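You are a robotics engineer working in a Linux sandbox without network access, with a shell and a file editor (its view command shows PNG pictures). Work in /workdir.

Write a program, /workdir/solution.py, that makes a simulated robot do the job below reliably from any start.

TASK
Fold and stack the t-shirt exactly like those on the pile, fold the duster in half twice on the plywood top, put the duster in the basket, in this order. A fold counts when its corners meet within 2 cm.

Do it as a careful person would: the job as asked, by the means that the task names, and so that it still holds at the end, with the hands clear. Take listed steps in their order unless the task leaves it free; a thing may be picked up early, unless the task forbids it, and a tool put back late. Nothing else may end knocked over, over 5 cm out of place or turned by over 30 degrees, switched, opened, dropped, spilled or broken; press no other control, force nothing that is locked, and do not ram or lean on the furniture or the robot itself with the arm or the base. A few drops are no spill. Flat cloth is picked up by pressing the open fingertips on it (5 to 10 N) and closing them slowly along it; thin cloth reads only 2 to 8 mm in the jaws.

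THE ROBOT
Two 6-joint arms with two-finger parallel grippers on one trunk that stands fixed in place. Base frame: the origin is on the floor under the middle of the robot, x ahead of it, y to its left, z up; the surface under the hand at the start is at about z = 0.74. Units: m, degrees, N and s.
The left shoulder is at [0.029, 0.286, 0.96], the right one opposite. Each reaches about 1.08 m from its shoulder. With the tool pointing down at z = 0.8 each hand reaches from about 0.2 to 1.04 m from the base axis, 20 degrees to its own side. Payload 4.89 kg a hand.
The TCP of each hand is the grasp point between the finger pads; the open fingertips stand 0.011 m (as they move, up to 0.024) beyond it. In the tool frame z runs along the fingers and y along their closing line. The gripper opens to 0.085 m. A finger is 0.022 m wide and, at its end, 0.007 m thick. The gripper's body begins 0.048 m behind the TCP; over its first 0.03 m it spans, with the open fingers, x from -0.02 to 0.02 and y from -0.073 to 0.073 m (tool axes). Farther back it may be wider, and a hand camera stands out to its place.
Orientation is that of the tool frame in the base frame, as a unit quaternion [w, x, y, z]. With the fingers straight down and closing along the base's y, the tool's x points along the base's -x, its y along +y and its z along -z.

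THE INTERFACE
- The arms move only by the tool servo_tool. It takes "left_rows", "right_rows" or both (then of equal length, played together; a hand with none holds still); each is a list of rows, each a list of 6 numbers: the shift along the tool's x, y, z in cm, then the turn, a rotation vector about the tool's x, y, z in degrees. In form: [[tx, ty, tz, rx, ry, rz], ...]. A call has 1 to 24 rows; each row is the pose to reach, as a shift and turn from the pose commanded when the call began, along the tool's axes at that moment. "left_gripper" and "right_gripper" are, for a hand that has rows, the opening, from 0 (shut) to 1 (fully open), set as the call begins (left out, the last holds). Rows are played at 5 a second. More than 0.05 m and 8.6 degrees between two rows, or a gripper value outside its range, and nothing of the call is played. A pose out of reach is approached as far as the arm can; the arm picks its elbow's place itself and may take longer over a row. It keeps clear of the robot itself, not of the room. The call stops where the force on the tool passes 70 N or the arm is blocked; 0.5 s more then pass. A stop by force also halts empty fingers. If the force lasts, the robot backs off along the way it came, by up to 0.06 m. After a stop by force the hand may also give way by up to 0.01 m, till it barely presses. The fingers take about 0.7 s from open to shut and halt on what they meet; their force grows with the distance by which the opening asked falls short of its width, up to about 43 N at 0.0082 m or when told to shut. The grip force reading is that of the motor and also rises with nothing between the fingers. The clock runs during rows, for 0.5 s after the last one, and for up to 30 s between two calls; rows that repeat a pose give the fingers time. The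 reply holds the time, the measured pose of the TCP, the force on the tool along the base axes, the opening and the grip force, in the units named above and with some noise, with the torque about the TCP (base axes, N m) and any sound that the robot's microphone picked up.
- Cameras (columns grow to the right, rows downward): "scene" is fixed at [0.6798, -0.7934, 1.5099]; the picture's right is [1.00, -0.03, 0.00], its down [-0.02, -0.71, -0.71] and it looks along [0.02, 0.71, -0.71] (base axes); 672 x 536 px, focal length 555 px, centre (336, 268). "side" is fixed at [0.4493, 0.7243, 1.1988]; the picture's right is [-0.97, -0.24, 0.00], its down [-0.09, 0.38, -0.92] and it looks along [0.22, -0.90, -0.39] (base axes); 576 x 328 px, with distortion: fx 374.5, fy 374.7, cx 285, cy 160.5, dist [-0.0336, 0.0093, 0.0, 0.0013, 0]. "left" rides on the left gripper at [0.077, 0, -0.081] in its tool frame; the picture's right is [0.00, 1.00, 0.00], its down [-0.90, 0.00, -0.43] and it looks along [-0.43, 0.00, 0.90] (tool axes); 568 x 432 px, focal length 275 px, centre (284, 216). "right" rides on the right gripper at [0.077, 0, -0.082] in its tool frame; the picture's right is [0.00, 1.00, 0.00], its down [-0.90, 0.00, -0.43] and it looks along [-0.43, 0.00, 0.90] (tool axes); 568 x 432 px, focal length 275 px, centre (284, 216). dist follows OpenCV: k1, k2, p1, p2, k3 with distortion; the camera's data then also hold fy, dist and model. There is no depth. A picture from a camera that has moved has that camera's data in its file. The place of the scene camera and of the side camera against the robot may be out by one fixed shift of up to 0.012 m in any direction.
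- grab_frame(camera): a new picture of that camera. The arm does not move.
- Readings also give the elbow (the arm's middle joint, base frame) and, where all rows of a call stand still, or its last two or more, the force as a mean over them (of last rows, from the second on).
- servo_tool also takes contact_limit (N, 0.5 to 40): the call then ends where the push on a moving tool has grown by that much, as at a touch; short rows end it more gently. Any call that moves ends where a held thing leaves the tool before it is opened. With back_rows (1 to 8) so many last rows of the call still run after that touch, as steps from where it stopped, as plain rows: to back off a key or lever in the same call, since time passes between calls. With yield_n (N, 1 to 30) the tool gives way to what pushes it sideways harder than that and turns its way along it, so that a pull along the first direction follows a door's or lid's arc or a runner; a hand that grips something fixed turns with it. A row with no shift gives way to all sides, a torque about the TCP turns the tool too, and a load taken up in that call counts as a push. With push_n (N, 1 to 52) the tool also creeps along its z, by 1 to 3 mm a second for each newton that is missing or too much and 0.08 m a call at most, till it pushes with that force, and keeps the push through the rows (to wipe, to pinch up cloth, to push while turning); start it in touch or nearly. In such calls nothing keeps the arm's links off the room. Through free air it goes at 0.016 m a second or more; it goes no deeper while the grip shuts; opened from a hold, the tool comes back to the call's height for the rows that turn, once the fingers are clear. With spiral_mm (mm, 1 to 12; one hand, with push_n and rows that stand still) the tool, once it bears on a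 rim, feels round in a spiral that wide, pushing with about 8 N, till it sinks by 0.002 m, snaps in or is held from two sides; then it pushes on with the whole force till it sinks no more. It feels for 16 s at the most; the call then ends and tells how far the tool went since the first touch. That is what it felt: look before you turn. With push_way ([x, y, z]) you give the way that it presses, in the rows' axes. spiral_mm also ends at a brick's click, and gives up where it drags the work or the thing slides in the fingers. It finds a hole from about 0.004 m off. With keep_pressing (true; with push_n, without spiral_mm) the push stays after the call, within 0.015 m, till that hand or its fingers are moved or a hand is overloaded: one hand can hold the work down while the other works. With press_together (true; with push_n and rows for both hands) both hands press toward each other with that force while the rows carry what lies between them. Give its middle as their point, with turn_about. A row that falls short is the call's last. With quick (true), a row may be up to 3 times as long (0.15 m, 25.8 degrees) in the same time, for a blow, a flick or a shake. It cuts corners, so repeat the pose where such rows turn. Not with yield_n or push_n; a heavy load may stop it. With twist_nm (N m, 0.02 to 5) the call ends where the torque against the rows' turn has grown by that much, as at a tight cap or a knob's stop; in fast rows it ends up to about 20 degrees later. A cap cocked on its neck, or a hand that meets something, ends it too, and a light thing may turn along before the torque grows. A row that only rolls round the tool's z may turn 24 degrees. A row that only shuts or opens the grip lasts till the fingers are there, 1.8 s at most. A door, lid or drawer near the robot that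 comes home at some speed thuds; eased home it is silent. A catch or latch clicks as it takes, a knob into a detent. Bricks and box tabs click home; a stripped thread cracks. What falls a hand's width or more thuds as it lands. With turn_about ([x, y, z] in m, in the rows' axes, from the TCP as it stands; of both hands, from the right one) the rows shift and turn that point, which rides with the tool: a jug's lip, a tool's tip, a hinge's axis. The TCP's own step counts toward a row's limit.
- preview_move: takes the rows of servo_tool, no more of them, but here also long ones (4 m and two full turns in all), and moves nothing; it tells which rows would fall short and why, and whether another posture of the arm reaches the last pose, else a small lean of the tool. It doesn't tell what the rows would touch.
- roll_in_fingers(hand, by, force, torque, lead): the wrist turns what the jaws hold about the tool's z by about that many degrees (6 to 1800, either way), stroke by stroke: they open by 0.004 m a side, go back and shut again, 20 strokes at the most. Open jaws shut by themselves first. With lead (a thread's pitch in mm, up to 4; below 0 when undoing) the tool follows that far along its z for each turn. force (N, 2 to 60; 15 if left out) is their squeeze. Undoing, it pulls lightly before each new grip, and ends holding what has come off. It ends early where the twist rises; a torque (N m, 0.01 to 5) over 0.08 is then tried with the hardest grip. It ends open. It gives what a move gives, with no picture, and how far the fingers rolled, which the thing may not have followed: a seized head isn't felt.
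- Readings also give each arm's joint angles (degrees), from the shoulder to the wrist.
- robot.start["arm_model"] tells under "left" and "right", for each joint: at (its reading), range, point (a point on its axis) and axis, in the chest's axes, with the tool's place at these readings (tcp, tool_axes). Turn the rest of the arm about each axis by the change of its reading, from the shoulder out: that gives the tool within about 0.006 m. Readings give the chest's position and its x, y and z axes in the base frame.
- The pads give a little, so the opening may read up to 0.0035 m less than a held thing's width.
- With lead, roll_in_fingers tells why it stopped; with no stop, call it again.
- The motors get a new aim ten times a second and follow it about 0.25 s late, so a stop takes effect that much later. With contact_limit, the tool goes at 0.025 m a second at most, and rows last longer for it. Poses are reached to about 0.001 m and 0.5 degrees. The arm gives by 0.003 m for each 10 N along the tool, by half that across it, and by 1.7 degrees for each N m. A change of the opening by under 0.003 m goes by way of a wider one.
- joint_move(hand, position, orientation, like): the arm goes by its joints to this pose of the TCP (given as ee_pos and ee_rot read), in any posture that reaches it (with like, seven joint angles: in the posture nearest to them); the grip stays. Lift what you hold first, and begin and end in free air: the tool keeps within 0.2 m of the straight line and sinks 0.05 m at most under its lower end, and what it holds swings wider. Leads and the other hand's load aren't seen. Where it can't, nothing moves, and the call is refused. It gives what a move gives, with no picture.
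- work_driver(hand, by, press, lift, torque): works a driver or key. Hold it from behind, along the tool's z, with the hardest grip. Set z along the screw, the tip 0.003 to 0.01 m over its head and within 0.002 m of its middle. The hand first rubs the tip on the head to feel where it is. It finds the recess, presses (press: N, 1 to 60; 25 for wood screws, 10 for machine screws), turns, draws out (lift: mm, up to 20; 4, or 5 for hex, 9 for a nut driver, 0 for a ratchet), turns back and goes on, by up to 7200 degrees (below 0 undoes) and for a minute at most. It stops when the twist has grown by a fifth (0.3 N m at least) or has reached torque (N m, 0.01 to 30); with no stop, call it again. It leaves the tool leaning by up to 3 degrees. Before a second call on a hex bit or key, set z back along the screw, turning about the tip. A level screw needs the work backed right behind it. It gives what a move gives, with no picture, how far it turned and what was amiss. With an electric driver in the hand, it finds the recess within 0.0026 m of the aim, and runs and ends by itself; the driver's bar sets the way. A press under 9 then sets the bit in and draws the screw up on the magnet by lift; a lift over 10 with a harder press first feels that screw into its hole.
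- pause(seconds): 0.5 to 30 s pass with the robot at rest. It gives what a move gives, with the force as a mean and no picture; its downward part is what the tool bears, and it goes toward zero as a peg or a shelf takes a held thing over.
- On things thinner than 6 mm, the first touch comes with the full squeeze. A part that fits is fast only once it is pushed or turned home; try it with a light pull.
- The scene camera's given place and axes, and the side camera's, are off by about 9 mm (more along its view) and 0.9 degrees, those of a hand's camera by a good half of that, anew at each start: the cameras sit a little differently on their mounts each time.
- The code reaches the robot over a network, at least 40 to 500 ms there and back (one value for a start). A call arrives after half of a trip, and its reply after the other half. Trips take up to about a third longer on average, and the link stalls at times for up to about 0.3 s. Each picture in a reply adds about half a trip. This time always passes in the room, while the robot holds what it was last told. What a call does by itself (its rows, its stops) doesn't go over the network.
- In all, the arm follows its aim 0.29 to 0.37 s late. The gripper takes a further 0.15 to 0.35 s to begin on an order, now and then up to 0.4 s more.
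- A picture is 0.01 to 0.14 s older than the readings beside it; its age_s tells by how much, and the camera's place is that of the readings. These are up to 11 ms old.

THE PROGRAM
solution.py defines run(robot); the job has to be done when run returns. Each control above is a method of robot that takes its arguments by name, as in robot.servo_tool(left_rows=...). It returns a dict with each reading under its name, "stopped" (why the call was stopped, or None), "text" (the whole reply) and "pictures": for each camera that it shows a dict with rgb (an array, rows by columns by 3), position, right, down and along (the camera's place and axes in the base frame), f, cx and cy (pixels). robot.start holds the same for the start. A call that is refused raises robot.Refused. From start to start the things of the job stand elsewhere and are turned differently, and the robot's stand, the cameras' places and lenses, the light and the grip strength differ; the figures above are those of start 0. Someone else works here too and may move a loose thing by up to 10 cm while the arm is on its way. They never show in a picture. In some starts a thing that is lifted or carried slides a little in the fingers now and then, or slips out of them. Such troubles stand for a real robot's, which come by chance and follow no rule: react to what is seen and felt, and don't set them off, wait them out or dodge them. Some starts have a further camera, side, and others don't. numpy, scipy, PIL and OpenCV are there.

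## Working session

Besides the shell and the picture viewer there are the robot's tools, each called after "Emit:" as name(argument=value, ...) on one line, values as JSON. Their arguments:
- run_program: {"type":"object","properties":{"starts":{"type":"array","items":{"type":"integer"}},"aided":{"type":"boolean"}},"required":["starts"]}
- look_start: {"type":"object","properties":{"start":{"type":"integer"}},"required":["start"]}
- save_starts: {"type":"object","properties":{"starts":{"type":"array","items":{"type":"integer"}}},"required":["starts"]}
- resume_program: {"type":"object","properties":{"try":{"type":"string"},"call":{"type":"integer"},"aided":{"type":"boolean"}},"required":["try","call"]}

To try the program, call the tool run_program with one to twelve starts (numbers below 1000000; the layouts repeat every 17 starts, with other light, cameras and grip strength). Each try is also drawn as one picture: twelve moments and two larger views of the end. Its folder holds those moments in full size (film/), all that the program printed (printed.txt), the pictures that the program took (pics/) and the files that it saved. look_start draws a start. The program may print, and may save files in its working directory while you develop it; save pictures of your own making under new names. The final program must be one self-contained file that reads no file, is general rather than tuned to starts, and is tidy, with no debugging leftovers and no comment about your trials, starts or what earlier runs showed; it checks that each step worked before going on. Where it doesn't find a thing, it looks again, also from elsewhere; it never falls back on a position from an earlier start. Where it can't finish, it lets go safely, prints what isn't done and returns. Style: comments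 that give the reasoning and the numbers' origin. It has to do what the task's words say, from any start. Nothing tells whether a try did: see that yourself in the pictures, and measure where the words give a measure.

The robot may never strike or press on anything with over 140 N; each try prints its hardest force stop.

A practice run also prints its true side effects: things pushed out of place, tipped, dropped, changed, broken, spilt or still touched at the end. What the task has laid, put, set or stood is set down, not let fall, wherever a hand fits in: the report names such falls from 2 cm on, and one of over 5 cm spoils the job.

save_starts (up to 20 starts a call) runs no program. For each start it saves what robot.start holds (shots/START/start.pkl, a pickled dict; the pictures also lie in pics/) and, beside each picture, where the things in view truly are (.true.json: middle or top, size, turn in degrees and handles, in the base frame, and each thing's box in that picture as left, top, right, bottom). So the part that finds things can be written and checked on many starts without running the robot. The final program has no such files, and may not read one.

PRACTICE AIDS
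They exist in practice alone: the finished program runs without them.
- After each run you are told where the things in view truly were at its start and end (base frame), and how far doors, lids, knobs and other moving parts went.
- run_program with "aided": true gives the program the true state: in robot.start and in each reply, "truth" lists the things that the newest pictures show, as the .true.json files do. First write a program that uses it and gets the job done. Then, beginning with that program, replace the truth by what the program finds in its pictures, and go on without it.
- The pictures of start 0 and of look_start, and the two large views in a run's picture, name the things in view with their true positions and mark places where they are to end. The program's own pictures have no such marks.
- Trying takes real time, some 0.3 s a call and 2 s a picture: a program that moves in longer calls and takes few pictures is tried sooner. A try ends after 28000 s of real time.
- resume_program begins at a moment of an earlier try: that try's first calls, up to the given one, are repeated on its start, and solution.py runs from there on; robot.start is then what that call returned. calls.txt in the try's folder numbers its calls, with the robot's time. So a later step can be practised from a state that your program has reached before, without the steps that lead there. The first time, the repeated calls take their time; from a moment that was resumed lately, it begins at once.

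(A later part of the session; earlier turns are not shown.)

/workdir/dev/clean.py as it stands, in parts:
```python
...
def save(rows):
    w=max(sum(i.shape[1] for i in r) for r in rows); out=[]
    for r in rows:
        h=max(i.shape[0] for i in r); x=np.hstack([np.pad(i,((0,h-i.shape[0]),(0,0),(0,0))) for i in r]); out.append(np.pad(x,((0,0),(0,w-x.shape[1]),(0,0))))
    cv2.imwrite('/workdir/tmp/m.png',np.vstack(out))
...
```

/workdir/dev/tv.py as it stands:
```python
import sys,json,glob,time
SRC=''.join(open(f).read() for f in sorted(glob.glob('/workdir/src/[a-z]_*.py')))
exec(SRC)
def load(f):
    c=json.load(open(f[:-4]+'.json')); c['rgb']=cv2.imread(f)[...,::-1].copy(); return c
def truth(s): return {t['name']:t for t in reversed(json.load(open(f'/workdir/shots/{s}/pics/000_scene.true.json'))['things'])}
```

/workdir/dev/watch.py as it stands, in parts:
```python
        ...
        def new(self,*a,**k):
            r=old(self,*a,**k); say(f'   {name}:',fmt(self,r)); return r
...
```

```bash
cd /workdir; awk '/0.465, -0.419/{on=1} on{print; n++} n>45{exit}' runs/039_start705/log.txt | cut -c1-330; ls -la --time-style=full-iso runs/039_start7*/film.png runs/039_start7*/pics | head -40
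```

```text
   find: [0.465, -0.419] 85.2 size [0.7, 0.262] worst [0.005, 0.008, 0.01]
#47 [1029s t=115.8] stack/pick_up/go | l [0.394, -0.403, 0.853] F[0.1, -0.2, 0.0] o0.0853 | r [0.544, -0.417, 0.852] F[0.7, -0.9, -1.0] o0.0853
#48 picture right
   has_moved: False
#49 [1076s t=117.8] new/pinch/go | l [0.393, -0.404, 0.773] F[-0.7, -0.2, 0.5] o0.0649 | r [0.542, -0.417, 0.778] F[-0.3, -0.1, 0.4] o0.0651
#50 [1126s t=119.4] pick_up/new/pinch push | l [0.393, -0.404, 0.765] F[0.6, -0.7, 6.2] o0.0658 | r [0.542, -0.417, 0.761] F[0.0, -0.2, 6.7] o0.0657
#51 [1159s t=120.6] pick_up/new/pinch push | l [0.393, -0.404, 0.765] F[-0.5, 1.0, 6.7] o0.0658 | r [0.542, -0.417, 0.761] F[0.5, -0.3, 5.8] o0.0657
#52 [1262s t=123.0] new/pinch/slide_fingers push | l [0.393, -0.404, 0.77] F[0.8, 0.4, 7.9] o0.0321 | r [0.543, -0.417, 0.767] F[-0.7, -1.1, 8.7] o0.0316
#53 [1540s t=128.9] new/pinch/slide_fingers shut | l [0.393, -0.405, 0.772] F[1.4, -0.6, 7.1] o0.0061 | r [0.544, -0.417, 0.768] F[0.3, 1.0, 7.9] o0.0041
   pinch: [0.0061, 0.0041]
#54 [1605s t=130.5] pick_up/undo_pinch/slide_fingers push | r [0.544, -0.417, 0.768] F[1.1, 0.4, 7.4] o0.0232
#55 [1678s t=132.3] pick_up/undo_pinch/slide_fingers push | r [0.543, -0.417, 0.766] F[1.0, -1.3, 7.0] o0.0391
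#56 [1725s t=133.9] pick_up/undo_pinch/slide_fingers push | r [0.543, -0.417, 0.765] F[0.3, -1.1, 4.3] o0.0524
#57 [1767s t=135.5] pick_up/undo_pinch/slide_fingers push | r [0.542, -0.417, 0.762] F[-1.5, -0.7, 5.5] o0.0654
#58 [1801s t=136.7] pick_up/undo_pinch/go | r [0.541, -0.416, 0.786] F[0.2, -0.4, 0.5] o0.0654
#59 [1854s t=138.3] new/pinch/go | r [0.545, -0.417, 0.775] F[0.2, -1.3, 0.3] o0.0654
#60 [1918s t=139.9] pick_up/new/pinch push | r [0.542, -0.417, 0.762] F[-0.5, 0.9, 5.2] o0.0662
#61 [1965s t=141.1] pick_up/new/pinch push | r [0.542, -0.417, 0.762] F[1.4, -0.5, 7.4] o0.0662
#62 [2026s t=143.3] new/pinch/slide_fingers push | r [0.544, -0.417, 0.768] F[-0.2, -0.8, 8.3] o0.0299
#63 [2174s t=146.4] new/pinch/slide_fingers shut | r [0.544, -0.417, 0.768] F[0.0, 1.8, 8.4] o0.0041
   pinch: [0.0061, 0.0041]
#64 [2260s t=148.0] pick_up/undo_pinch/slide_fingers push | r [0.544, -0.417, 0.768] F[1.8, -1.1, 5.1] o0.0232
#65 [2336s t=149.6] pick_up/undo_pinch/slide_fingers push | r [0.543, -0.417, 0.766] F[-0.5, -0.6, 7.6] o0.0395
#66 [2415s t=151.2] pick_up/undo_pinch/slide_fingers push | r [0.543, -0.417, 0.765] F[0.7, -0.6, 5.0] o0.0525
#67 [2474s t=152.8] pick_up/undo_pinch/slide_fingers push | r [0.542, -0.417, 0.762] F[-0.6, -0.7, 4.4] o0.0657
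#68 [2534s t=154.0] pick_up/undo_pinch/go | r [0.543, -0.417, 0.788] F[0.0, 0.0, 0.6] o0.0657
#69 [2602s t=155.6] new/pinch/go | r [0.545, -0.416, 0.775] F[-0.1, 0.9, -0.7] o0.0657
#70 [2679s t=157.2] pick_up/new/pinch push | r [0.542, -0.416, 0.762] F[0.5, 0.1, 5.5] o0.0661
#71 [2738s t=158.4] pick_up/new/pinch push | r [0.542, -0.417, 0.761] F[0.3, 1.2, 7.4] o0.0661
#72 [2874s t=160.6] new/pinch/slide_fingers push | r [0.543, -0.417, 0.768] F[0.7, 0.8, 8.7] o0.0316
#73 [3191s t=166.6] new/pinch/slide_fingers shut | r [0.543, -0.417, 0.768] F[0.9, 1.6, 6.3] o0.006
   pinch: [0.0061, 0.006]
#74 [3230s t=168.3] carry/carry/go | l [0.391, -0.404, 0.791] F[-0.9, 0.1, 0.0] o0.0045 | r [0.546, -0.417, 0.793] F[-1.0, 0.6, 0.3] o0.0056
#75 [3268s t=169.9] stack/pick_up/go | l [0.392, -0.404, 0.772] F[-1.8, 1.5, 11.0] o0.0045 | r [0.544, -0.415, 0.768] F[-1.6, -1.2, 8.0] o0.0056
#76 [3304s t=171.5] pick_up/undo_pinch/slide_fingers push | l [0.392, -0.405, 0.77] F[-0.1, 0.6, 7.3] o0.023
#77 [3353s t=173.1] pick_up/undo_pinch/slide_fingers push | l [0.392, -0.405, 0.769] F[-1.1, 0.7, 6.2] o0.0387
#78 [3414s t=174.9] pick_up/undo_pinch/slide_fingers push | l [0.392, -0.405, 0.767] F[-0.2, 1.5, 5.1] o0.0521
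#79 [3471s t=176.5] pick_up/undo_pinch/slide_fingers push | l [0.392, -0.404, 0.764] F[0.7, 0.0, 5.2] o0.0656
#80 [3508s t=177.7] pick_up/undo_pinch/go | l [0.391, -0.403, 0.787] F[0.6, -0.8, 0.7] o0.0653
   PRINT stack the shirt: the fingers get no hold of the cloth
#81 [3581s t=180.3] put_back/let_go/go | l [0.391, -0.403, 0.788] F[0.8, 0.1, 0.0] o0.04 | r [0.544, -0.415, 0.769] F[-0.6, 0.1, -0.2] o0.0406
#82 [3614s t=182.3] put_back/let_go/go | l [0.388, -0.403, 0.934] F[-0.2, 0.5, -0.7] o0.04 | r [0.56, -0.418, 0.912] F[-0.5, -0.8, 0.3] o0.0406
#83 [3621s t=187.1] <genexpr>/picture_from/go | l [0.417, 0.328, 1.093] F[0.8, -0.4, -0.2] o0.0851 | r [0.64, -0.45, 1.247] F[-0.1, 0.1, 0.0] o0.0851
#84 picture right
#85 [3629s t=191.3] <genexpr>/picture_from/go | l [0.417, 0.328, 1.093] F[0.0, -0.3, -0.5] o0.0851 | r [0.58, -0.388, 1.245] F[0.0, -0.3, 0.7] o0.0851
#86 picture right
-rw-r--r-- 1 agent agent 1334363 1970-01-01 00:00:00.000000000 +0000 runs/039_start705/film.png
-rw-r--r-- 1 agent agent 1492028 1970-01-01 00:00:00.000000000 +0000 runs/039_start715/film.png
-rw-r--r-- 1 agent agent 1194485 1970-01-01 00:00:00.000000000 +0000 runs/039_start719/film.png
-rw-r--r-- 1 agent agent 1287713 1970-01-01 00:00:00.000000000 +0000 runs/039_start729/film.png

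runs/039_start705/pics:
total 8292
drwxr-xr-x 2 agent agent   4096 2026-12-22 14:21:42.474313576 +0000 .
drwxr-xr-x 4 agent agent   4096 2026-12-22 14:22:23.094888727 +0000 ..
-rw-r--r-- 1 agent agent    195 1970-01-01 00:00:00.000000000 +0000 000_left.json
-rw-r--r-- 1 agent agent 284670 1970-01-01 00:00:00.000000000 +0000 000_left.png
-rw-r--r-- 1 agent agent    190 1970-01-01 00:00:00.000000000 +0000 000_right.json
-rw-r--r-- 1 agent agent 288524 1970-01-01 00:00:00.000000000 +0000 000_right.png
-rw-r--r-- 1 agent agent    198 1970-01-01 00:00:00.000000000 +0000 000_scene.json
-rw-r--r-- 1 agent agent 510744 1970-01-01 00:00:00.000000000 +0000 000_scene.png
-rw-r--r-- 1 agent agent    274 1970-01-01 00:00:00.000000000 +0000 000_side.json
-rw-r--r-- 1 agent agent 248621 1970-01-01 00:00:00.000000000 +0000 000_side.png
-rw-r--r-- 1 agent agent    197 1970-01-01 00:00:00.000000000 +0000 002_right.json
-rw-r--r-- 1 agent agent 281465 1970-01-01 00:00:00.000000000 +0000 002_right.png
-rw-r--r-- 1 agent agent    199 1970-01-01 00:00:00.000000000 +0000 005_right.json
-rw-r--r-- 1 agent agent 273679 1970-01-01 00:00:00.000000000 +0000 005_right.png
-rw-r--r-- 1 agent agent    198 1970-01-01 00:00:00.000000000 +0000 007_right.json
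-rw-r--r-- 1 agent agent 280984 1970-01-01 00:00:00.000000000 +0000 007_right.png
-rw-r--r-- 1 agent agent    197 1970-01-01 00:00:00.000000000 +0000 010_right.json
-rw-r--r-- 1 agent agent 275729 1970-01-01 00:00:00.000000000 +0000 010_right.png
-rw-r--r-- 1 agent agent    194 1970-01-01 00:00:00.000000000 +0000 012_right.json
-rw-r--r-- 1 agent agent 277971 1970-01-01 00:00:00.000000000 +0000 012_right.png
-rw-r--r-- 1 agent agent    194 1970-01-01 00:00:00.000000000 +0000 015_right.json
-rw-r--r-- 1 agent agent 280050 1970-01-01 00:00:00.000000000 +0000 015_right.png
-rw-r--r-- 1 agent agent    195 1970-01-01 00:00:00.000000000 +0000 018_right.json
-rw-r--r-- 1 agent agent 278376 1970-01-01 00:00:00.000000000 +0000 018_right.png
-rw-r--r-- 1 agent agent    196 1970-01-01 00:00:00.000000000 +0000 020_right.json
-rw-r--r-- 1 agent agent 280536 1970-01-01 00:00:00.000000000 +0000 020_right.png
-rw-r--r-- 1 agent agent    200 1970-01-01 00:00:00.000000000 +0000 023_right.json
-rw-r--r-- 1 agent agent 262565 1970-01-01 00:00:00.000000000 +0000 023_right.png
-rw-r--r-- 1 agent agent    195 1970-01-01 00:00:00.000000000 +0000 038_right.json
-rw-r--r-- 1 agent agent 281270 1970-01-01 00:00:00.000000000 +0000 038_right.png
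-rw-r--r-- 1 agent agent    202 1970-01-01 00:00:00.000000000 +0000 040_right.json
-rw-r--r-- 1 agent agent 257628 1970-01-01 00:00:00.000000000 +0000 040_right.png
-rw-r--r-- 1 agent agent    198 1970-01-01 00:00:00.000000000 +0000 055_right.json
```

```bash
cd /workdir; for r in 039_start705 039_start719 030_start450 030_start442 039_start715 021_start353; do echo "== $r"; grep -E "pinch:" runs/$r/log.txt | tr -d '\n'; echo; grep -B3 -A2 -E "pinch:" runs/$r/log.txt | grep -A5 -m1 -E "push.*o0\.06[0-9]+ \|" | cut -c1-190; done; head -60 runs/039_start705/calls.txt | tail -8 | cut -c1-250; awk '/0.463, -0.454/{on=1} on{print; n++} n>14{exit}' runs/039_start705/log.txt | cut -c1-200; for s in 705 715 719 729; do grep -E "^#" runs/039_start$s/log.txt | grep "\[" | tail -1 | cut -c1-40; done
```

```text
== 039_start705
   pinch: [0.004, 0.0041]   pinch: [0.0041, 0.0033]   pinch: [0.0061, 0.0041]   pinch: [0.0061, 0.0041]   pinch: [0.0061, 0.006]   pinch: [0.0083, 0.0069]   pinch: [0.0083, 0.0039]   pinch: [0.0083, 0.0039]   pinch: [0.0092, 0.0043]   pinch: [0.0092, 0.0043]   pinch: [0.0092, 0.0061]
#51 [1159s t=120.6] pick_up/new/pinch push | l [0.393, -0.404, 0.765] F[-0.5, 1.0, 6.7] o0.0658 | r [0.542, -0.417, 0.761] F[0.5, -0.3, 5.8] o0.0657
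#52 [1262s t=123.0] new/pinch/slide_fingers push | l [0.393, -0.404, 0.77] F[0.8, 0.4, 7.9] o0.0321 | r [0.543, -0.417, 0.767] F[-0.7, -1.1, 8.7] o0.0316
#53 [1540s t=128.9] new/pinch/slide_fingers shut | l [0.393, -0.405, 0.772] F[1.4, -0.6, 7.1] o0.0061 | r [0.544, -0.417, 0.768] F[0.3, 1.0, 7.9] o0.0041
   pinch: [0.0061, 0.0041]
#54 [1605s t=130.5] pick_up/undo_pinch/slide_fingers push | r [0.544, -0.417, 0.768] F[1.1, 0.4, 7.4] o0.0232
#55 [1678s t=132.3] pick_up/undo_pinch/slide_fingers push | r [0.543, -0.417, 0.766] F[1.0, -1.3, 7.0] o0.0391
== 039_start719
   pinch: [0.0036, 0.0041]   pinch: [0.004, 0.0042]   pinch: [0.0075, 0.0077]   pinch: [0.0026, 0.0025]   pinch: [0.007, 0.0038]   pinch: [0.0064, 0.0043]
#52 [1153s t=128.5] pick_up/new/pinch push | l [0.385, -0.416, 0.761] F[-1.3, 1.3, 7.4] o0.0659 | r [0.534, -0.426, 0.763] F[1.5, -0.1, 7.0] o0.0661
#53 [1410s t=134.4] new/pinch/slide_fingers push | l [0.385, -0.416, 0.767] F[-1.0, -1.7, 7.4] o0.0334 | r [0.536, -0.426, 0.769] F[1.4, 0.8, 5.8] o0.0334
#54 [1520s t=136.8] new/pinch/slide_fingers shut | l [0.385, -0.417, 0.769] F[0.8, -1.5, 6.7] o0.0075 | r [0.536, -0.427, 0.77] F[-1.8, -0.3, 8.7] o0.0077
   pinch: [0.0075, 0.0077]
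#55 [1595s t=138.7] carry/carry/go | l [0.383, -0.415, 0.792] F[0.2, -0.2, 0.0] o0.0075 | r [0.537, -0.426, 0.792] F[-0.5, 0.7, -0.8] o0.0073
#56 [1725s t=142.2] carry/carry/go | l [0.386, -0.306, 1.17] F[1.5, 0.6, -1.6] o0.0074 | r [0.544, -0.317, 1.173] F[-1.6, 0.9, -1.1] o0.0073
== 030_start450
   pinch: [0.0032, 0.0043]   pinch: [0.0044, 0.004]   pinch: [0.008, 0.0097]   pinch: [0.003, 0.0027]   pinch: [0.007, 0.0065]   pinch: [0.0053, 0.0039]
#51 [1029s t=121.8] pick_up/new/pinch push | l [0.397, -0.406, 0.762] F[0.2, 1.2, 7.5] o0.0656 | r [0.546, -0.421, 0.763] F[0.8, -0.7, 5.7] o0.0656
#52 [1070s t=123.9] new/pinch/slide_fingers push | l [0.397, -0.407, 0.767] F[0.6, -0.5, 8.8] o0.0321 | r [0.547, -0.421, 0.769] F[-1.4, -0.7, 9.1] o0.0334
#53 [1150s t=126.7] new/pinch/slide_fingers shut | l [0.397, -0.406, 0.769] F[-0.9, 0.7, 6.6] o0.008 | r [0.548, -0.421, 0.77] F[-0.6, -0.8, 6.7] o0.0097
   pinch: [0.008, 0.0097]
#54 [1191s t=128.5] pick_up/carry/go | l [0.394, -0.405, 0.792] F[0.3, -0.3, -0.7] o0.0076 | r [0.549, -0.421, 0.791] F[0.0, 0.2, -0.8] o0.0097
#55 [1275s t=131.9] pick_up/carry/go | l [0.402, -0.293, 1.17] F[0.0, -0.3, -0.6] o0.0076 | r [0.562, -0.312, 1.172] F[-0.2, 0.8, -0.7] o0.0094
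== 030_start442
   pinch: [0.0054, 0.0053]   pinch: [0.0029, 0.0042]   pinch: [0.0084, 0.0091]   pinch: [0.0026, 0.0026]   pinch: [0.0075, 0.0034]   pinch: [0.006, 0.0046]
#51 [913s t=114.9] pick_up/new/pinch push | l [0.4, -0.407, 0.762] F[-1.3, 1.6, 7.3] o0.0662 | r [0.551, -0.409, 0.763] F[1.4, -0.4, 6.6] o0.0661
#52 [969s t=117.6] new/pinch/slide_fingers push | l [0.401, -0.407, 0.768] F[1.2, -1.3, 8.2] o0.0297 | r [0.552, -0.409, 0.769] F[0.4, -0.7, 8.7] o0.0302
#53 [1062s t=120.4] new/pinch/slide_fingers shut | l [0.401, -0.407, 0.769] F[-0.8, 2.1, 7.4] o0.0084 | r [0.552, -0.409, 0.77] F[0.0, 1.9, 8.1] o0.0091
   pinch: [0.0084, 0.0091]
#54 [1116s t=122.2] pick_up/carry/go | l [0.398, -0.406, 0.792] F[-0.5, -1.0, -0.6] o0.0075 | r [0.553, -0.409, 0.792] F[-0.1, 0.1, -0.1] o0.0083
#55 [1195s t=125.5] pick_up/carry/go | l [0.396, -0.294, 1.172] F[1.6, 0.2, -1.6] o0.0075 | r [0.555, -0.299, 1.172] F[0.2, 0.6, -1.2] o0.0083
== 039_start715
   pinch: [0.0042, 0.0034]   pinch: [0.006, 0.004]   pinch: [0.0042, 0.0039]   pinch: [0.0073, 0.0066]   pinch: [0.0027, 0.0025]   pinch: [0.0067, 0.0032]   pinch: [0.0064, 0.0044]
#66 [1835s t=150.3] pick_up/new/pinch push | l [0.546, -0.312, 0.762] F[1.1, 0.6, 6.3] o0.0656 | r [0.4, -0.298, 0.762] F[-1.8, 0.4, 5.9] o0.0657
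#67 [1945s t=152.8] new/pinch/slide_fingers push | l [0.547, -0.312, 0.768] F[1.0, -0.1, 7.6] o0.0315 | r [0.4, -0.298, 0.768] F[1.9, 0.6, 6.2] o0.0321
#68 [2281s t=158.8] new/pinch/slide_fingers shut | l [0.547, -0.312, 0.769] F[-1.4, -0.3, 7.2] o0.0073 | r [0.4, -0.298, 0.768] F[-1.2, -0.7, 10.1] o0.0066
   pinch: [0.0073, 0.0066]
#69 [2412s t=161.3] carry/carry/go | l [0.548, -0.312, 0.793] F[-0.7, 0.9, -0.2] o0.0071 | r [0.397, -0.297, 0.793] F[0.3, 0.1, 0.0] o0.0066
#70 [2554s t=164.7] carry/carry/go | l [0.556, -0.203, 1.175] F[-1.5, 0.1, -1.1] o0.0071 | r [0.406, -0.186, 1.174] F[1.9, 0.0, -1.8] o0.0066
== 021_start353
   pinch: [0.0038, 0.0035]   pinch: [0.0051, 0.0039]   pinch: [0.0071, 0.0064]   pinch: [0.0028, 0.0031]   pinch: [0.005, 0.0064]   pinch: [0.0028, 0.0001]   pinch: [0.0028, 0.0]   pinch: [0.0028, 0.0006]   pinch: [0.0035, 0.0039]   pinch: [0.0033, 0.002]
#50 [1030s t=114.8] pick_up/new/pinch push | l [0.388, -0.425, 0.762] F[-0.4, 2.1, 7.9] o0.0658 | r [0.538, -0.43, 0.763] F[1.4, -0.8, 5.5] o0.0658
#51 [1084s t=117.3] pick_up/new/pinch push | l [0.388, -0.426, 0.768] F[0.3, 0.4, 6.5] o0.0315 | r [0.539, -0.431, 0.769] F[-0.8, -1.5, 7.9] o0.0325
#52 [1231s t=123.2] pick_up/new/pinch shut | l [0.388, -0.426, 0.768] F[-0.7, -1.0, 6.8] o0.0071 | r [0.54, -0.431, 0.77] F[0.2, 0.4, 7.3] o0.0064
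   pinch: [0.0071, 0.0064]
#53 [1310s t=126.8] pick_up/carry/go | l [0.383, -0.312, 1.171] F[0.4, -0.7, -1.5] o0.0069 | r [0.543, -0.323, 1.173] F[-1.4, 0.0, 0.5] o0.0064
#54 [1397s t=131.1] stack/carry/go | l [0.677, 0.174, 1.179] F[0.7, -1.4, -0.3] o0.0069 | r [0.681, 0.02, 1.183] F[-0.2, 1.2, -0.6] o0.006
53 128.9 s servo_tool
54 130.5 s servo_tool
55 132.3 s servo_tool
56 133.9 s servo_tool
57 135.5 s servo_tool
58 136.7 s servo_tool
59 138.3 s servo_tool
60 139.9 s servo_tool
   find: [0.463, -0.454] 84.8 size [0.7, 0.262] worst [0.005, 0.009, 0.014]
#87 [3636s t=194.9] stack/pick_up/go | l [0.397, -0.152, 0.991] F[0.1, -0.1, -0.9] o0.0851 | r [0.557, -0.426, 1.05] F[0.1, 0.3, 0.0] o0.0851
#88 [3641s t=198.2] stack/pick_up/go | l [0.387, -0.439, 0.852] F[0.1, 0.1, 0.7] o0.0851 | r [0.543, -0.451, 0.852] F[-0.5, 0.6, -0.4] o0.0851
#89 picture right
   has_moved: False
#90 [3674s t=200.1] new/pinch/go | l [0.388, -0.438, 0.775] F[0.2, 0.4, 0.7] o0.0652 | r [0.542, -0.452, 0.776] F[-0.9, -0.9, 0.1] o0.0652
#91 [3728s t=201.7] pick_up/new/pinch push | l [0.389, -0.438, 0.764] F[-1.5, 0.1, 4.9] o0.0658 | r [0.541, -0.452, 0.764] F[0.4, 0.0, 1.2] o0.0652
#92 [3772s t=202.9] pick_up/new/pinch push | l [0.388, -0.439, 0.763] F[-0.4, 0.7, 6.6] o0.0658 | r [0.54, -0.452, 0.763] F[1.3, 0.5, 4.3] o0.0655
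#93 [3821s t=204.1] pick_up/new/pinch push | l [0.388, -0.439, 0.763] F[-0.8, 0.8, 7.6] o0.0658 | r [0.54, -0.452, 0.762] F[1.8, 0.7, 6.8] o0.0655
#94 [3882s t=205.9] new/pinch/slide_fingers push | l [0.389, -0.438, 0.769] F[0.2, -0.7, 9.6] o0.0336 | r [0.542, -0.451, 0.768] F[0.3, 1.8, 8.0] o0.0331
#95 [4119s t=211.9] new/pinch/slide_fingers shut | l [0.388, -0.438, 0.771] F[0.5, 0.4, 6.4] o0.0083 | r [0.541, -0.452, 0.769] F[-1.3, 0.6, 8.1] o0.0069
   pinch: [0.0083, 0.0069]
#96 [4176s t=213.7] carry/carry/go | l [0.385, -0.439, 0.792] F[1.1, -0.2, -0.7] o0.0083 | r [0.543, -0.452, 0.793] F[-0.6, 0.2, 0.2] o0.0051
#97 [4228s t=215.3] stack/pick_up/go | l [0.388, -0.438, 0.772] F[0.5, 1.4, 7.7] o0.0083 | r [0.542, -0.452, 0.769] F[-1.6, -1.5, 7.8] o0.0056
#98 [4277s t=216.9] pick_up/undo_pinch/slide_fingers push | r [0.542, -0.452, 0.768] F[0.4, -1.7, 6.3] o0.0226
#178 [6704s t=371.0] put_back/let_go/go 
#150 [3915s t=339.8] away/peek/go | r [0
#138 [3149s t=336.4] away/peek/go | r [0
#152 [3744s t=342.4] away/peek/go | r [0
```

```bash
cd /workdir; python3 dev/clean.py stack 039 2>&1 | tail; cp tmp/m.png tmp/m_stack.png; python3 dev/clean.py duster 039 2>&1 | tail; cp tmp/m.png tmp/m_duster.png
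```

```text
039_start705 [-0.7, -0.7, -2.9, -4.0, 8.5, 3.2] 
039_start715 [0.6, 5.5, -5.9, -7.0, 0.4, -21.1] 137: 3 | 154: 13 | 178: 10
039_start719 [-2.1, -1.1, 5.6, -1.1, 6.5, -2.7] 127: 4 | 145: 13 | 168: 10
039_start729 [-1.8, 0.8, 5.6, 9.1, 7.5, -20.5] 140: 2 | 158: 12 | 181: 11
```

View /workdir/tmp/m_stack.png

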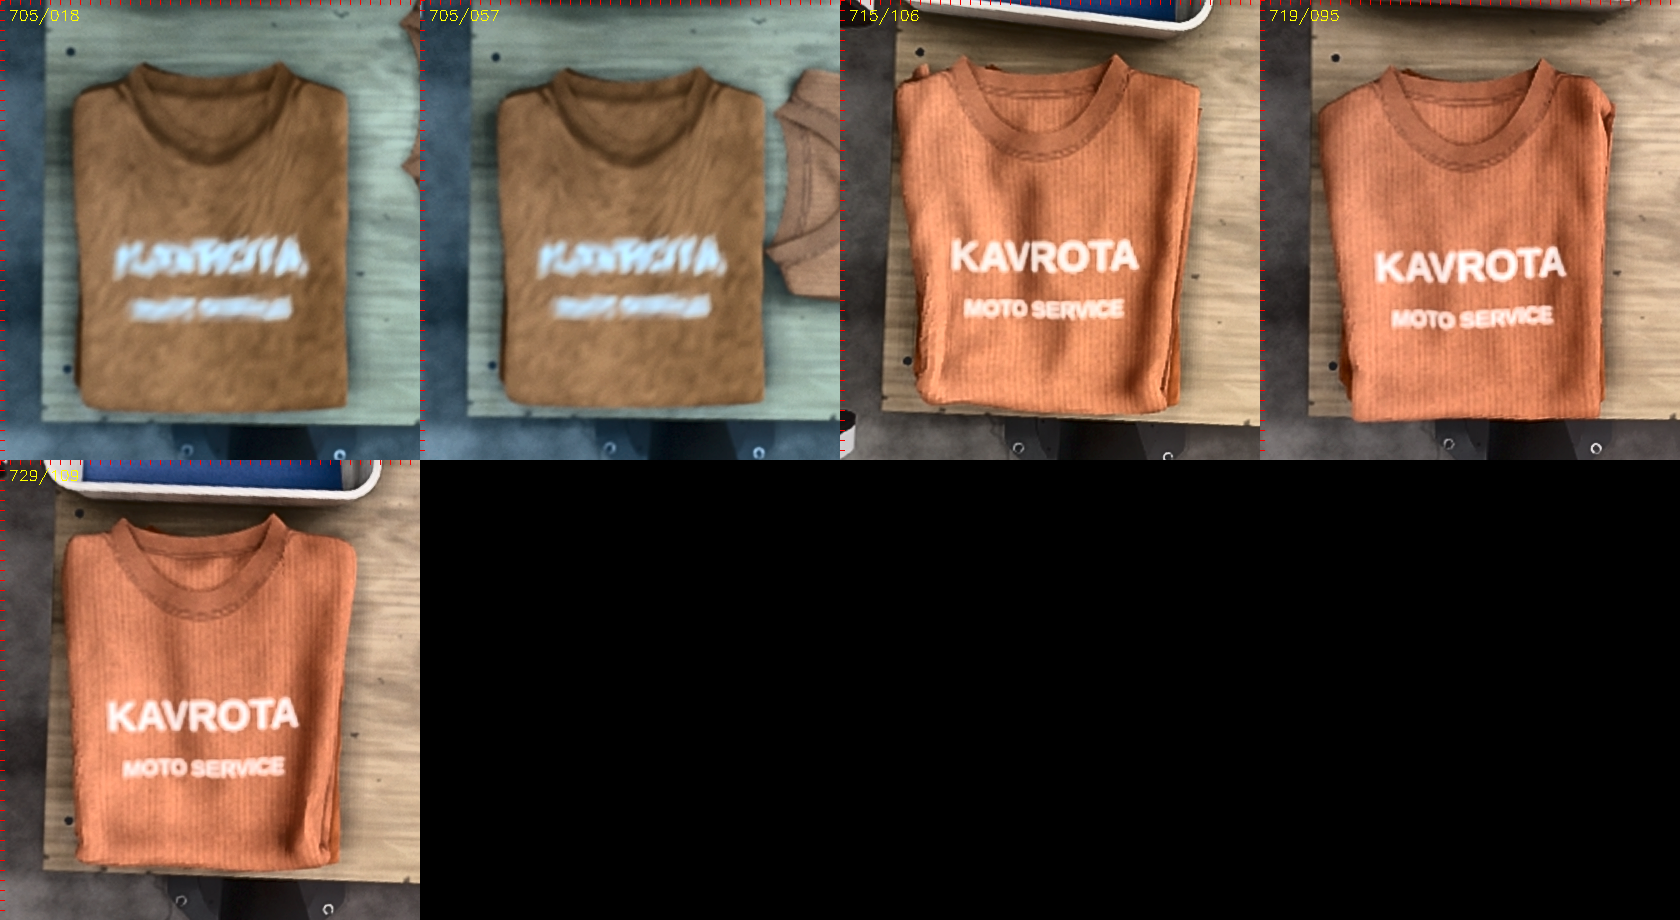

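View /workdir/tmp/m_duster.png

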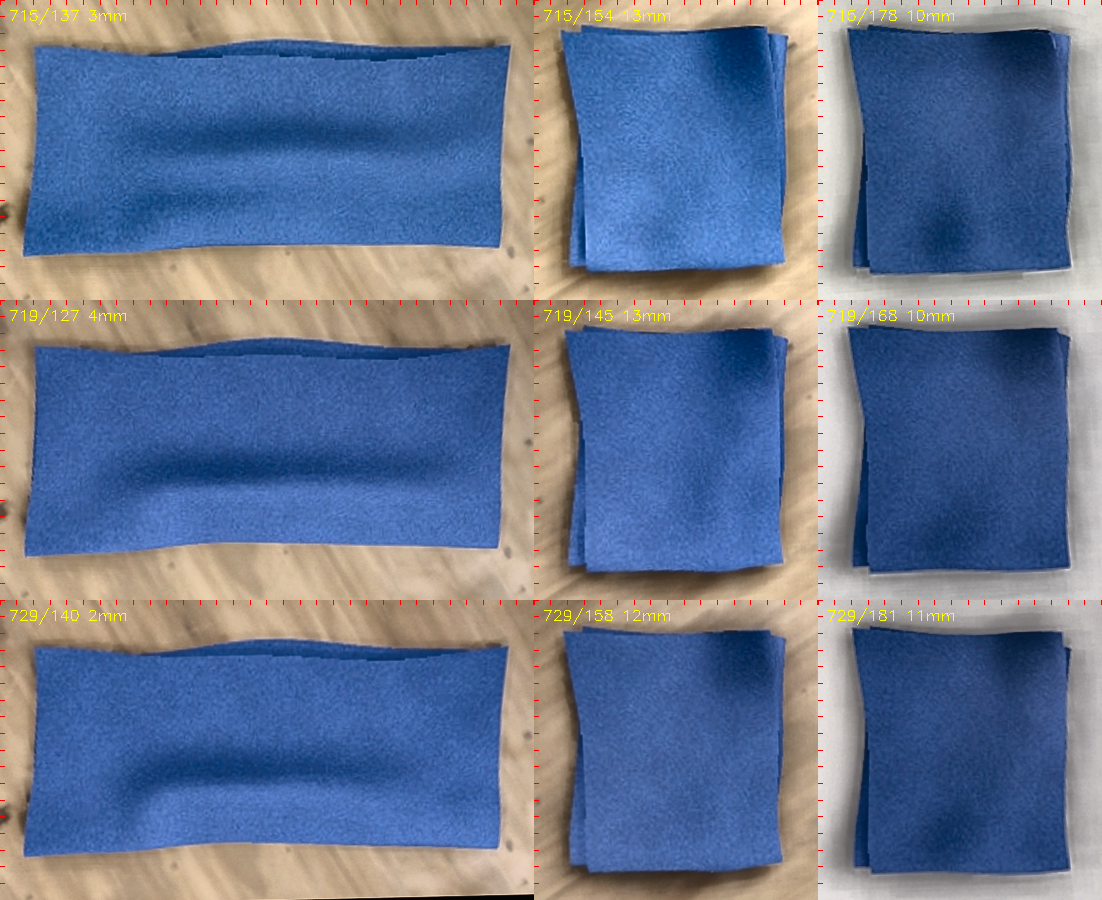

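```bash
cd /workdir; for r in 039_start705 039_start719 030_start450 030_start442 021_start353; do echo "== $r"; grep -E " shut " runs/$r/log.txt | head -3 | sed 's/F\[[^]]*\]//g' | cut -d'|' -f2-; done; python3 dev/clean.py strip 039 | tail -4; ls runs/039_start705/pics | grep png | tr '\n' ' '; sed -n '/^#3[0-9] /p;/^#4[0-1] /p' runs/039_start705/log.txt | cut -c1-180
```

```text
== 039_start705
 l [0.458, -0.172, 0.766]  o0.004 | r [0.472, -0.791, 0.766]  o0.0041
 l [0.618, -0.127, 0.766]  o0.0041 | r [0.562, -0.745, 0.766]  o0.0033
 l [0.393, -0.405, 0.772]  o0.0061 | r [0.544, -0.417, 0.768]  o0.0041
== 039_start719
 l [0.434, -0.184, 0.766]  o0.0036 | r [0.499, -0.8, 0.766]  o0.0041
 l [0.605, -0.13, 0.766]  o0.004 | r [0.566, -0.747, 0.767]  o0.0042
 l [0.385, -0.417, 0.769]  o0.0075 | r [0.536, -0.427, 0.77]  o0.0077
== 030_start450
 l [0.459, -0.172, 0.766]  o0.0032 | r [0.468, -0.792, 0.767]  o0.0043
 l [0.62, -0.121, 0.766]  o0.0044 | r [0.568, -0.738, 0.766]  o0.004
 l [0.397, -0.406, 0.769]  o0.008 | r [0.548, -0.421, 0.77]  o0.0097
== 030_start442
 l [0.425, -0.19, 0.766]  o0.0054 | r [0.511, -0.804, 0.766]  o0.0053
 l [0.603, -0.111, 0.766]  o0.0029 | r [0.589, -0.73, 0.767]  o0.0042
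 l [0.401, -0.407, 0.769]  o0.0084 | r [0.552, -0.409, 0.77]  o0.0091
== 021_start353
 l [0.423, -0.189, 0.766]  o0.0038 | r [0.513, -0.803, 0.766]  o0.0035
 l [0.599, -0.116, 0.766]  o0.0051 | r [0.577, -0.736, 0.766]  o0.0039
 l [0.388, -0.426, 0.768]  o0.0071 | r [0.54, -0.431, 0.77]  o0.0064
000_left.png 000_right.png 000_scene.png 000_side.png 002_right.png 005_right.png 007_right.png 010_right.png 012_right.png 015_right.png 018_right.png 020_right.png 023_right.png 038_right.png 040_right.png 055_right.png 057_right.png 060_right.png 063_right.png 107_right.png 109_right.png 113_right.png 154_right.png 156_right.png 159_right.png 199_right.png 202_right.png 208_right.png 210_right.png #30 [556s t=72.6] fold_side/pick_up/go | l [0.618, -0.127, 0.853] F[0.3, 0.9, -1.0] o0.0852 | r [0.563, -0.745, 0.854] F[-0.8, -0.5, -0.8] o0.0853
#31 picture right
#32 [563s t=75.5] new/pinch/go | l [0.617, -0.127, 0.772] F[0.7, 0.4, 0.0] o0.0396 | r [0.564, -0.743, 0.774] F[0.1, 0.2, -0.3] o0.0404
#33 [581s t=77.0] pick_up/new/pinch push | l [0.618, -0.127, 0.764] F[-1.0, 2.1, 6.9] o0.0398 | r [0.562, -0.745, 0.765] F[0.2, 2.0, 8.1] o0.0404
#34 [619s t=79.2] new/pinch/slide_fingers push | l [0.619, -0.127, 0.766] F[-0.7, 0.1, 8.0] o0.0182 | r [0.562, -0.746, 0.766] F[0.2, -0.3, 7.3] o0.0202
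#35 [724s t=85.2] new/pinch/slide_fingers shut | l [0.618, -0.127, 0.766] F[-0.1, -0.9, 5.5] o0.0041 | r [0.562, -0.745, 0.766] F[-0.5, 1.5, 7.2] o0.0033
#36 [770s t=87.0] pick_up/carry/go | l [0.611, -0.118, 0.802] F[0.5, -1.8, -0.5] o0.0041 | r [0.553, -0.753, 0.803] F[0.4, 1.5, -0.6] o0.0028
#37 [853s t=90.0] pick_up/carry/go | l [0.369, -0.095, 1.007] F[-2.5, -0.9, -0.5] o0.0038 | r [0.311, -0.734, 1.009] F[-0.1, 0.9, -0.9] o0.0028
#38 [948s t=93.4] fold_side/carry/go | l [0.615, -0.117, 0.773] F[0.0, -2.3, -0.4] o0.0038 | r [0.557, -0.754, 0.774] F[0.0, 0.9, -0.7] o0.0028
#39 [985s t=95.4] fold_side/let_go/go | l [0.615, -0.117, 0.773] F[0.3, 0.7, -1.2] o0.0297 | r [0.557, -0.754, 0.774] F[0.1, -0.4, 0.5] o0.0294
#40 [1000s t=97.2] fold_side/let_go/go | l [0.643, -0.118, 0.894] F[0.5, 0.0, 0.7] o0.0297 | r [0.582, -0.757, 0.894] F[0.0, -0.5, 0.0] o0.0294
#41 [1005s t=101.2] <genexpr>/picture_from/go | l [0.421, 0.33, 1.093] F[0.1, 0.1, 0.4] o0.0853 | r [0.642, -0.451, 1.247] F[-0.4, 0.4, 0.1] o0.0853
```

View /workdir/tmp/m.png

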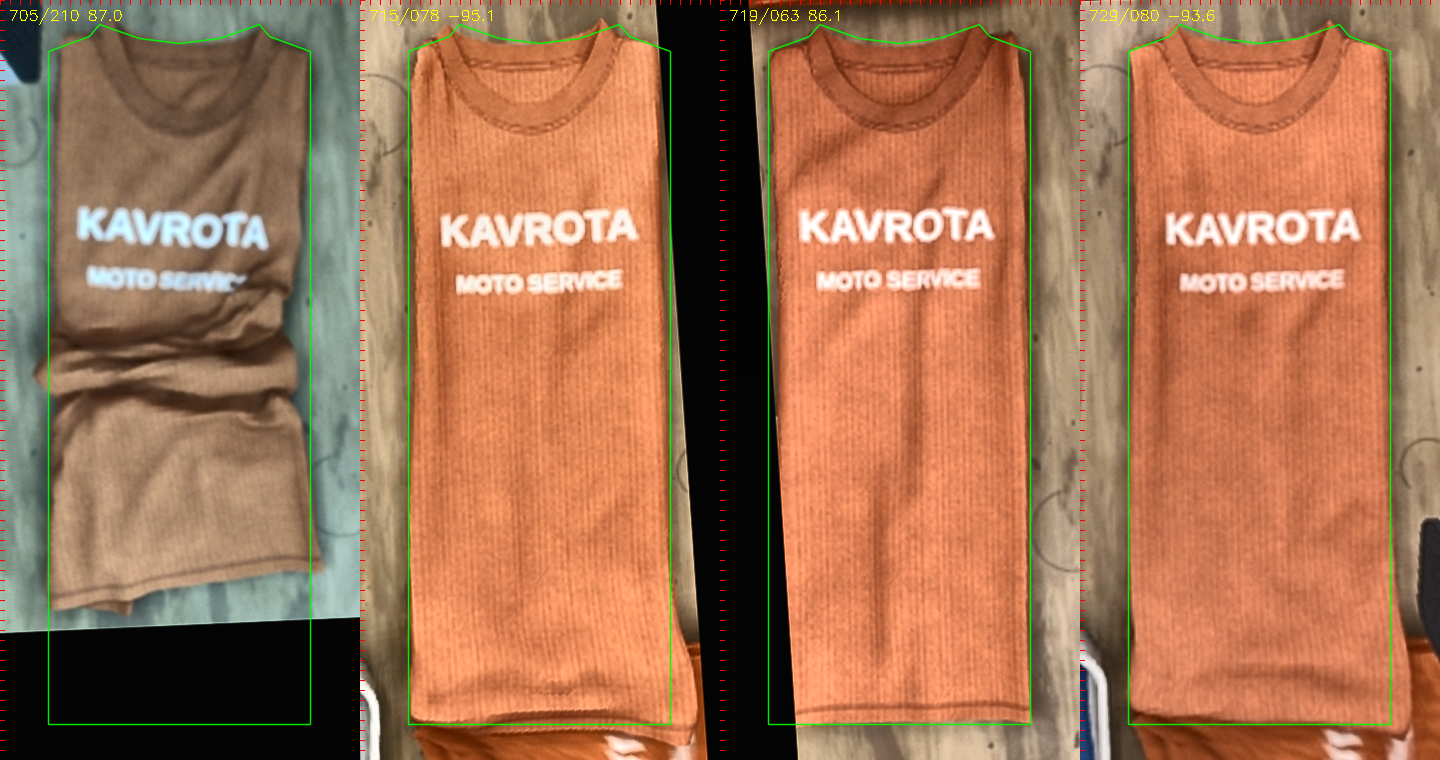

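```bash
cd /workdir; python3 - <<'E'
from PIL import Image
import numpy as np
ims=[Image.open(f'runs/039_start705/pics/{n}_right.png').convert('RGB') for n in ('038','055','060','063','107','109')]
W,H=ims[0].size
m=Image.new('RGB',(W*3,H*2))
for i,im in enumerate(ims):
    a=np.asarray(im).astype(float); a=np.clip(a*[1.6,1.25,1.05],0,255)
    m.paste(Image.fromarray(a.astype('uint8')),((i%3)*W,(i//3)*H))
m.save('tmp/m.png')
E
```

```text
(no output)
```

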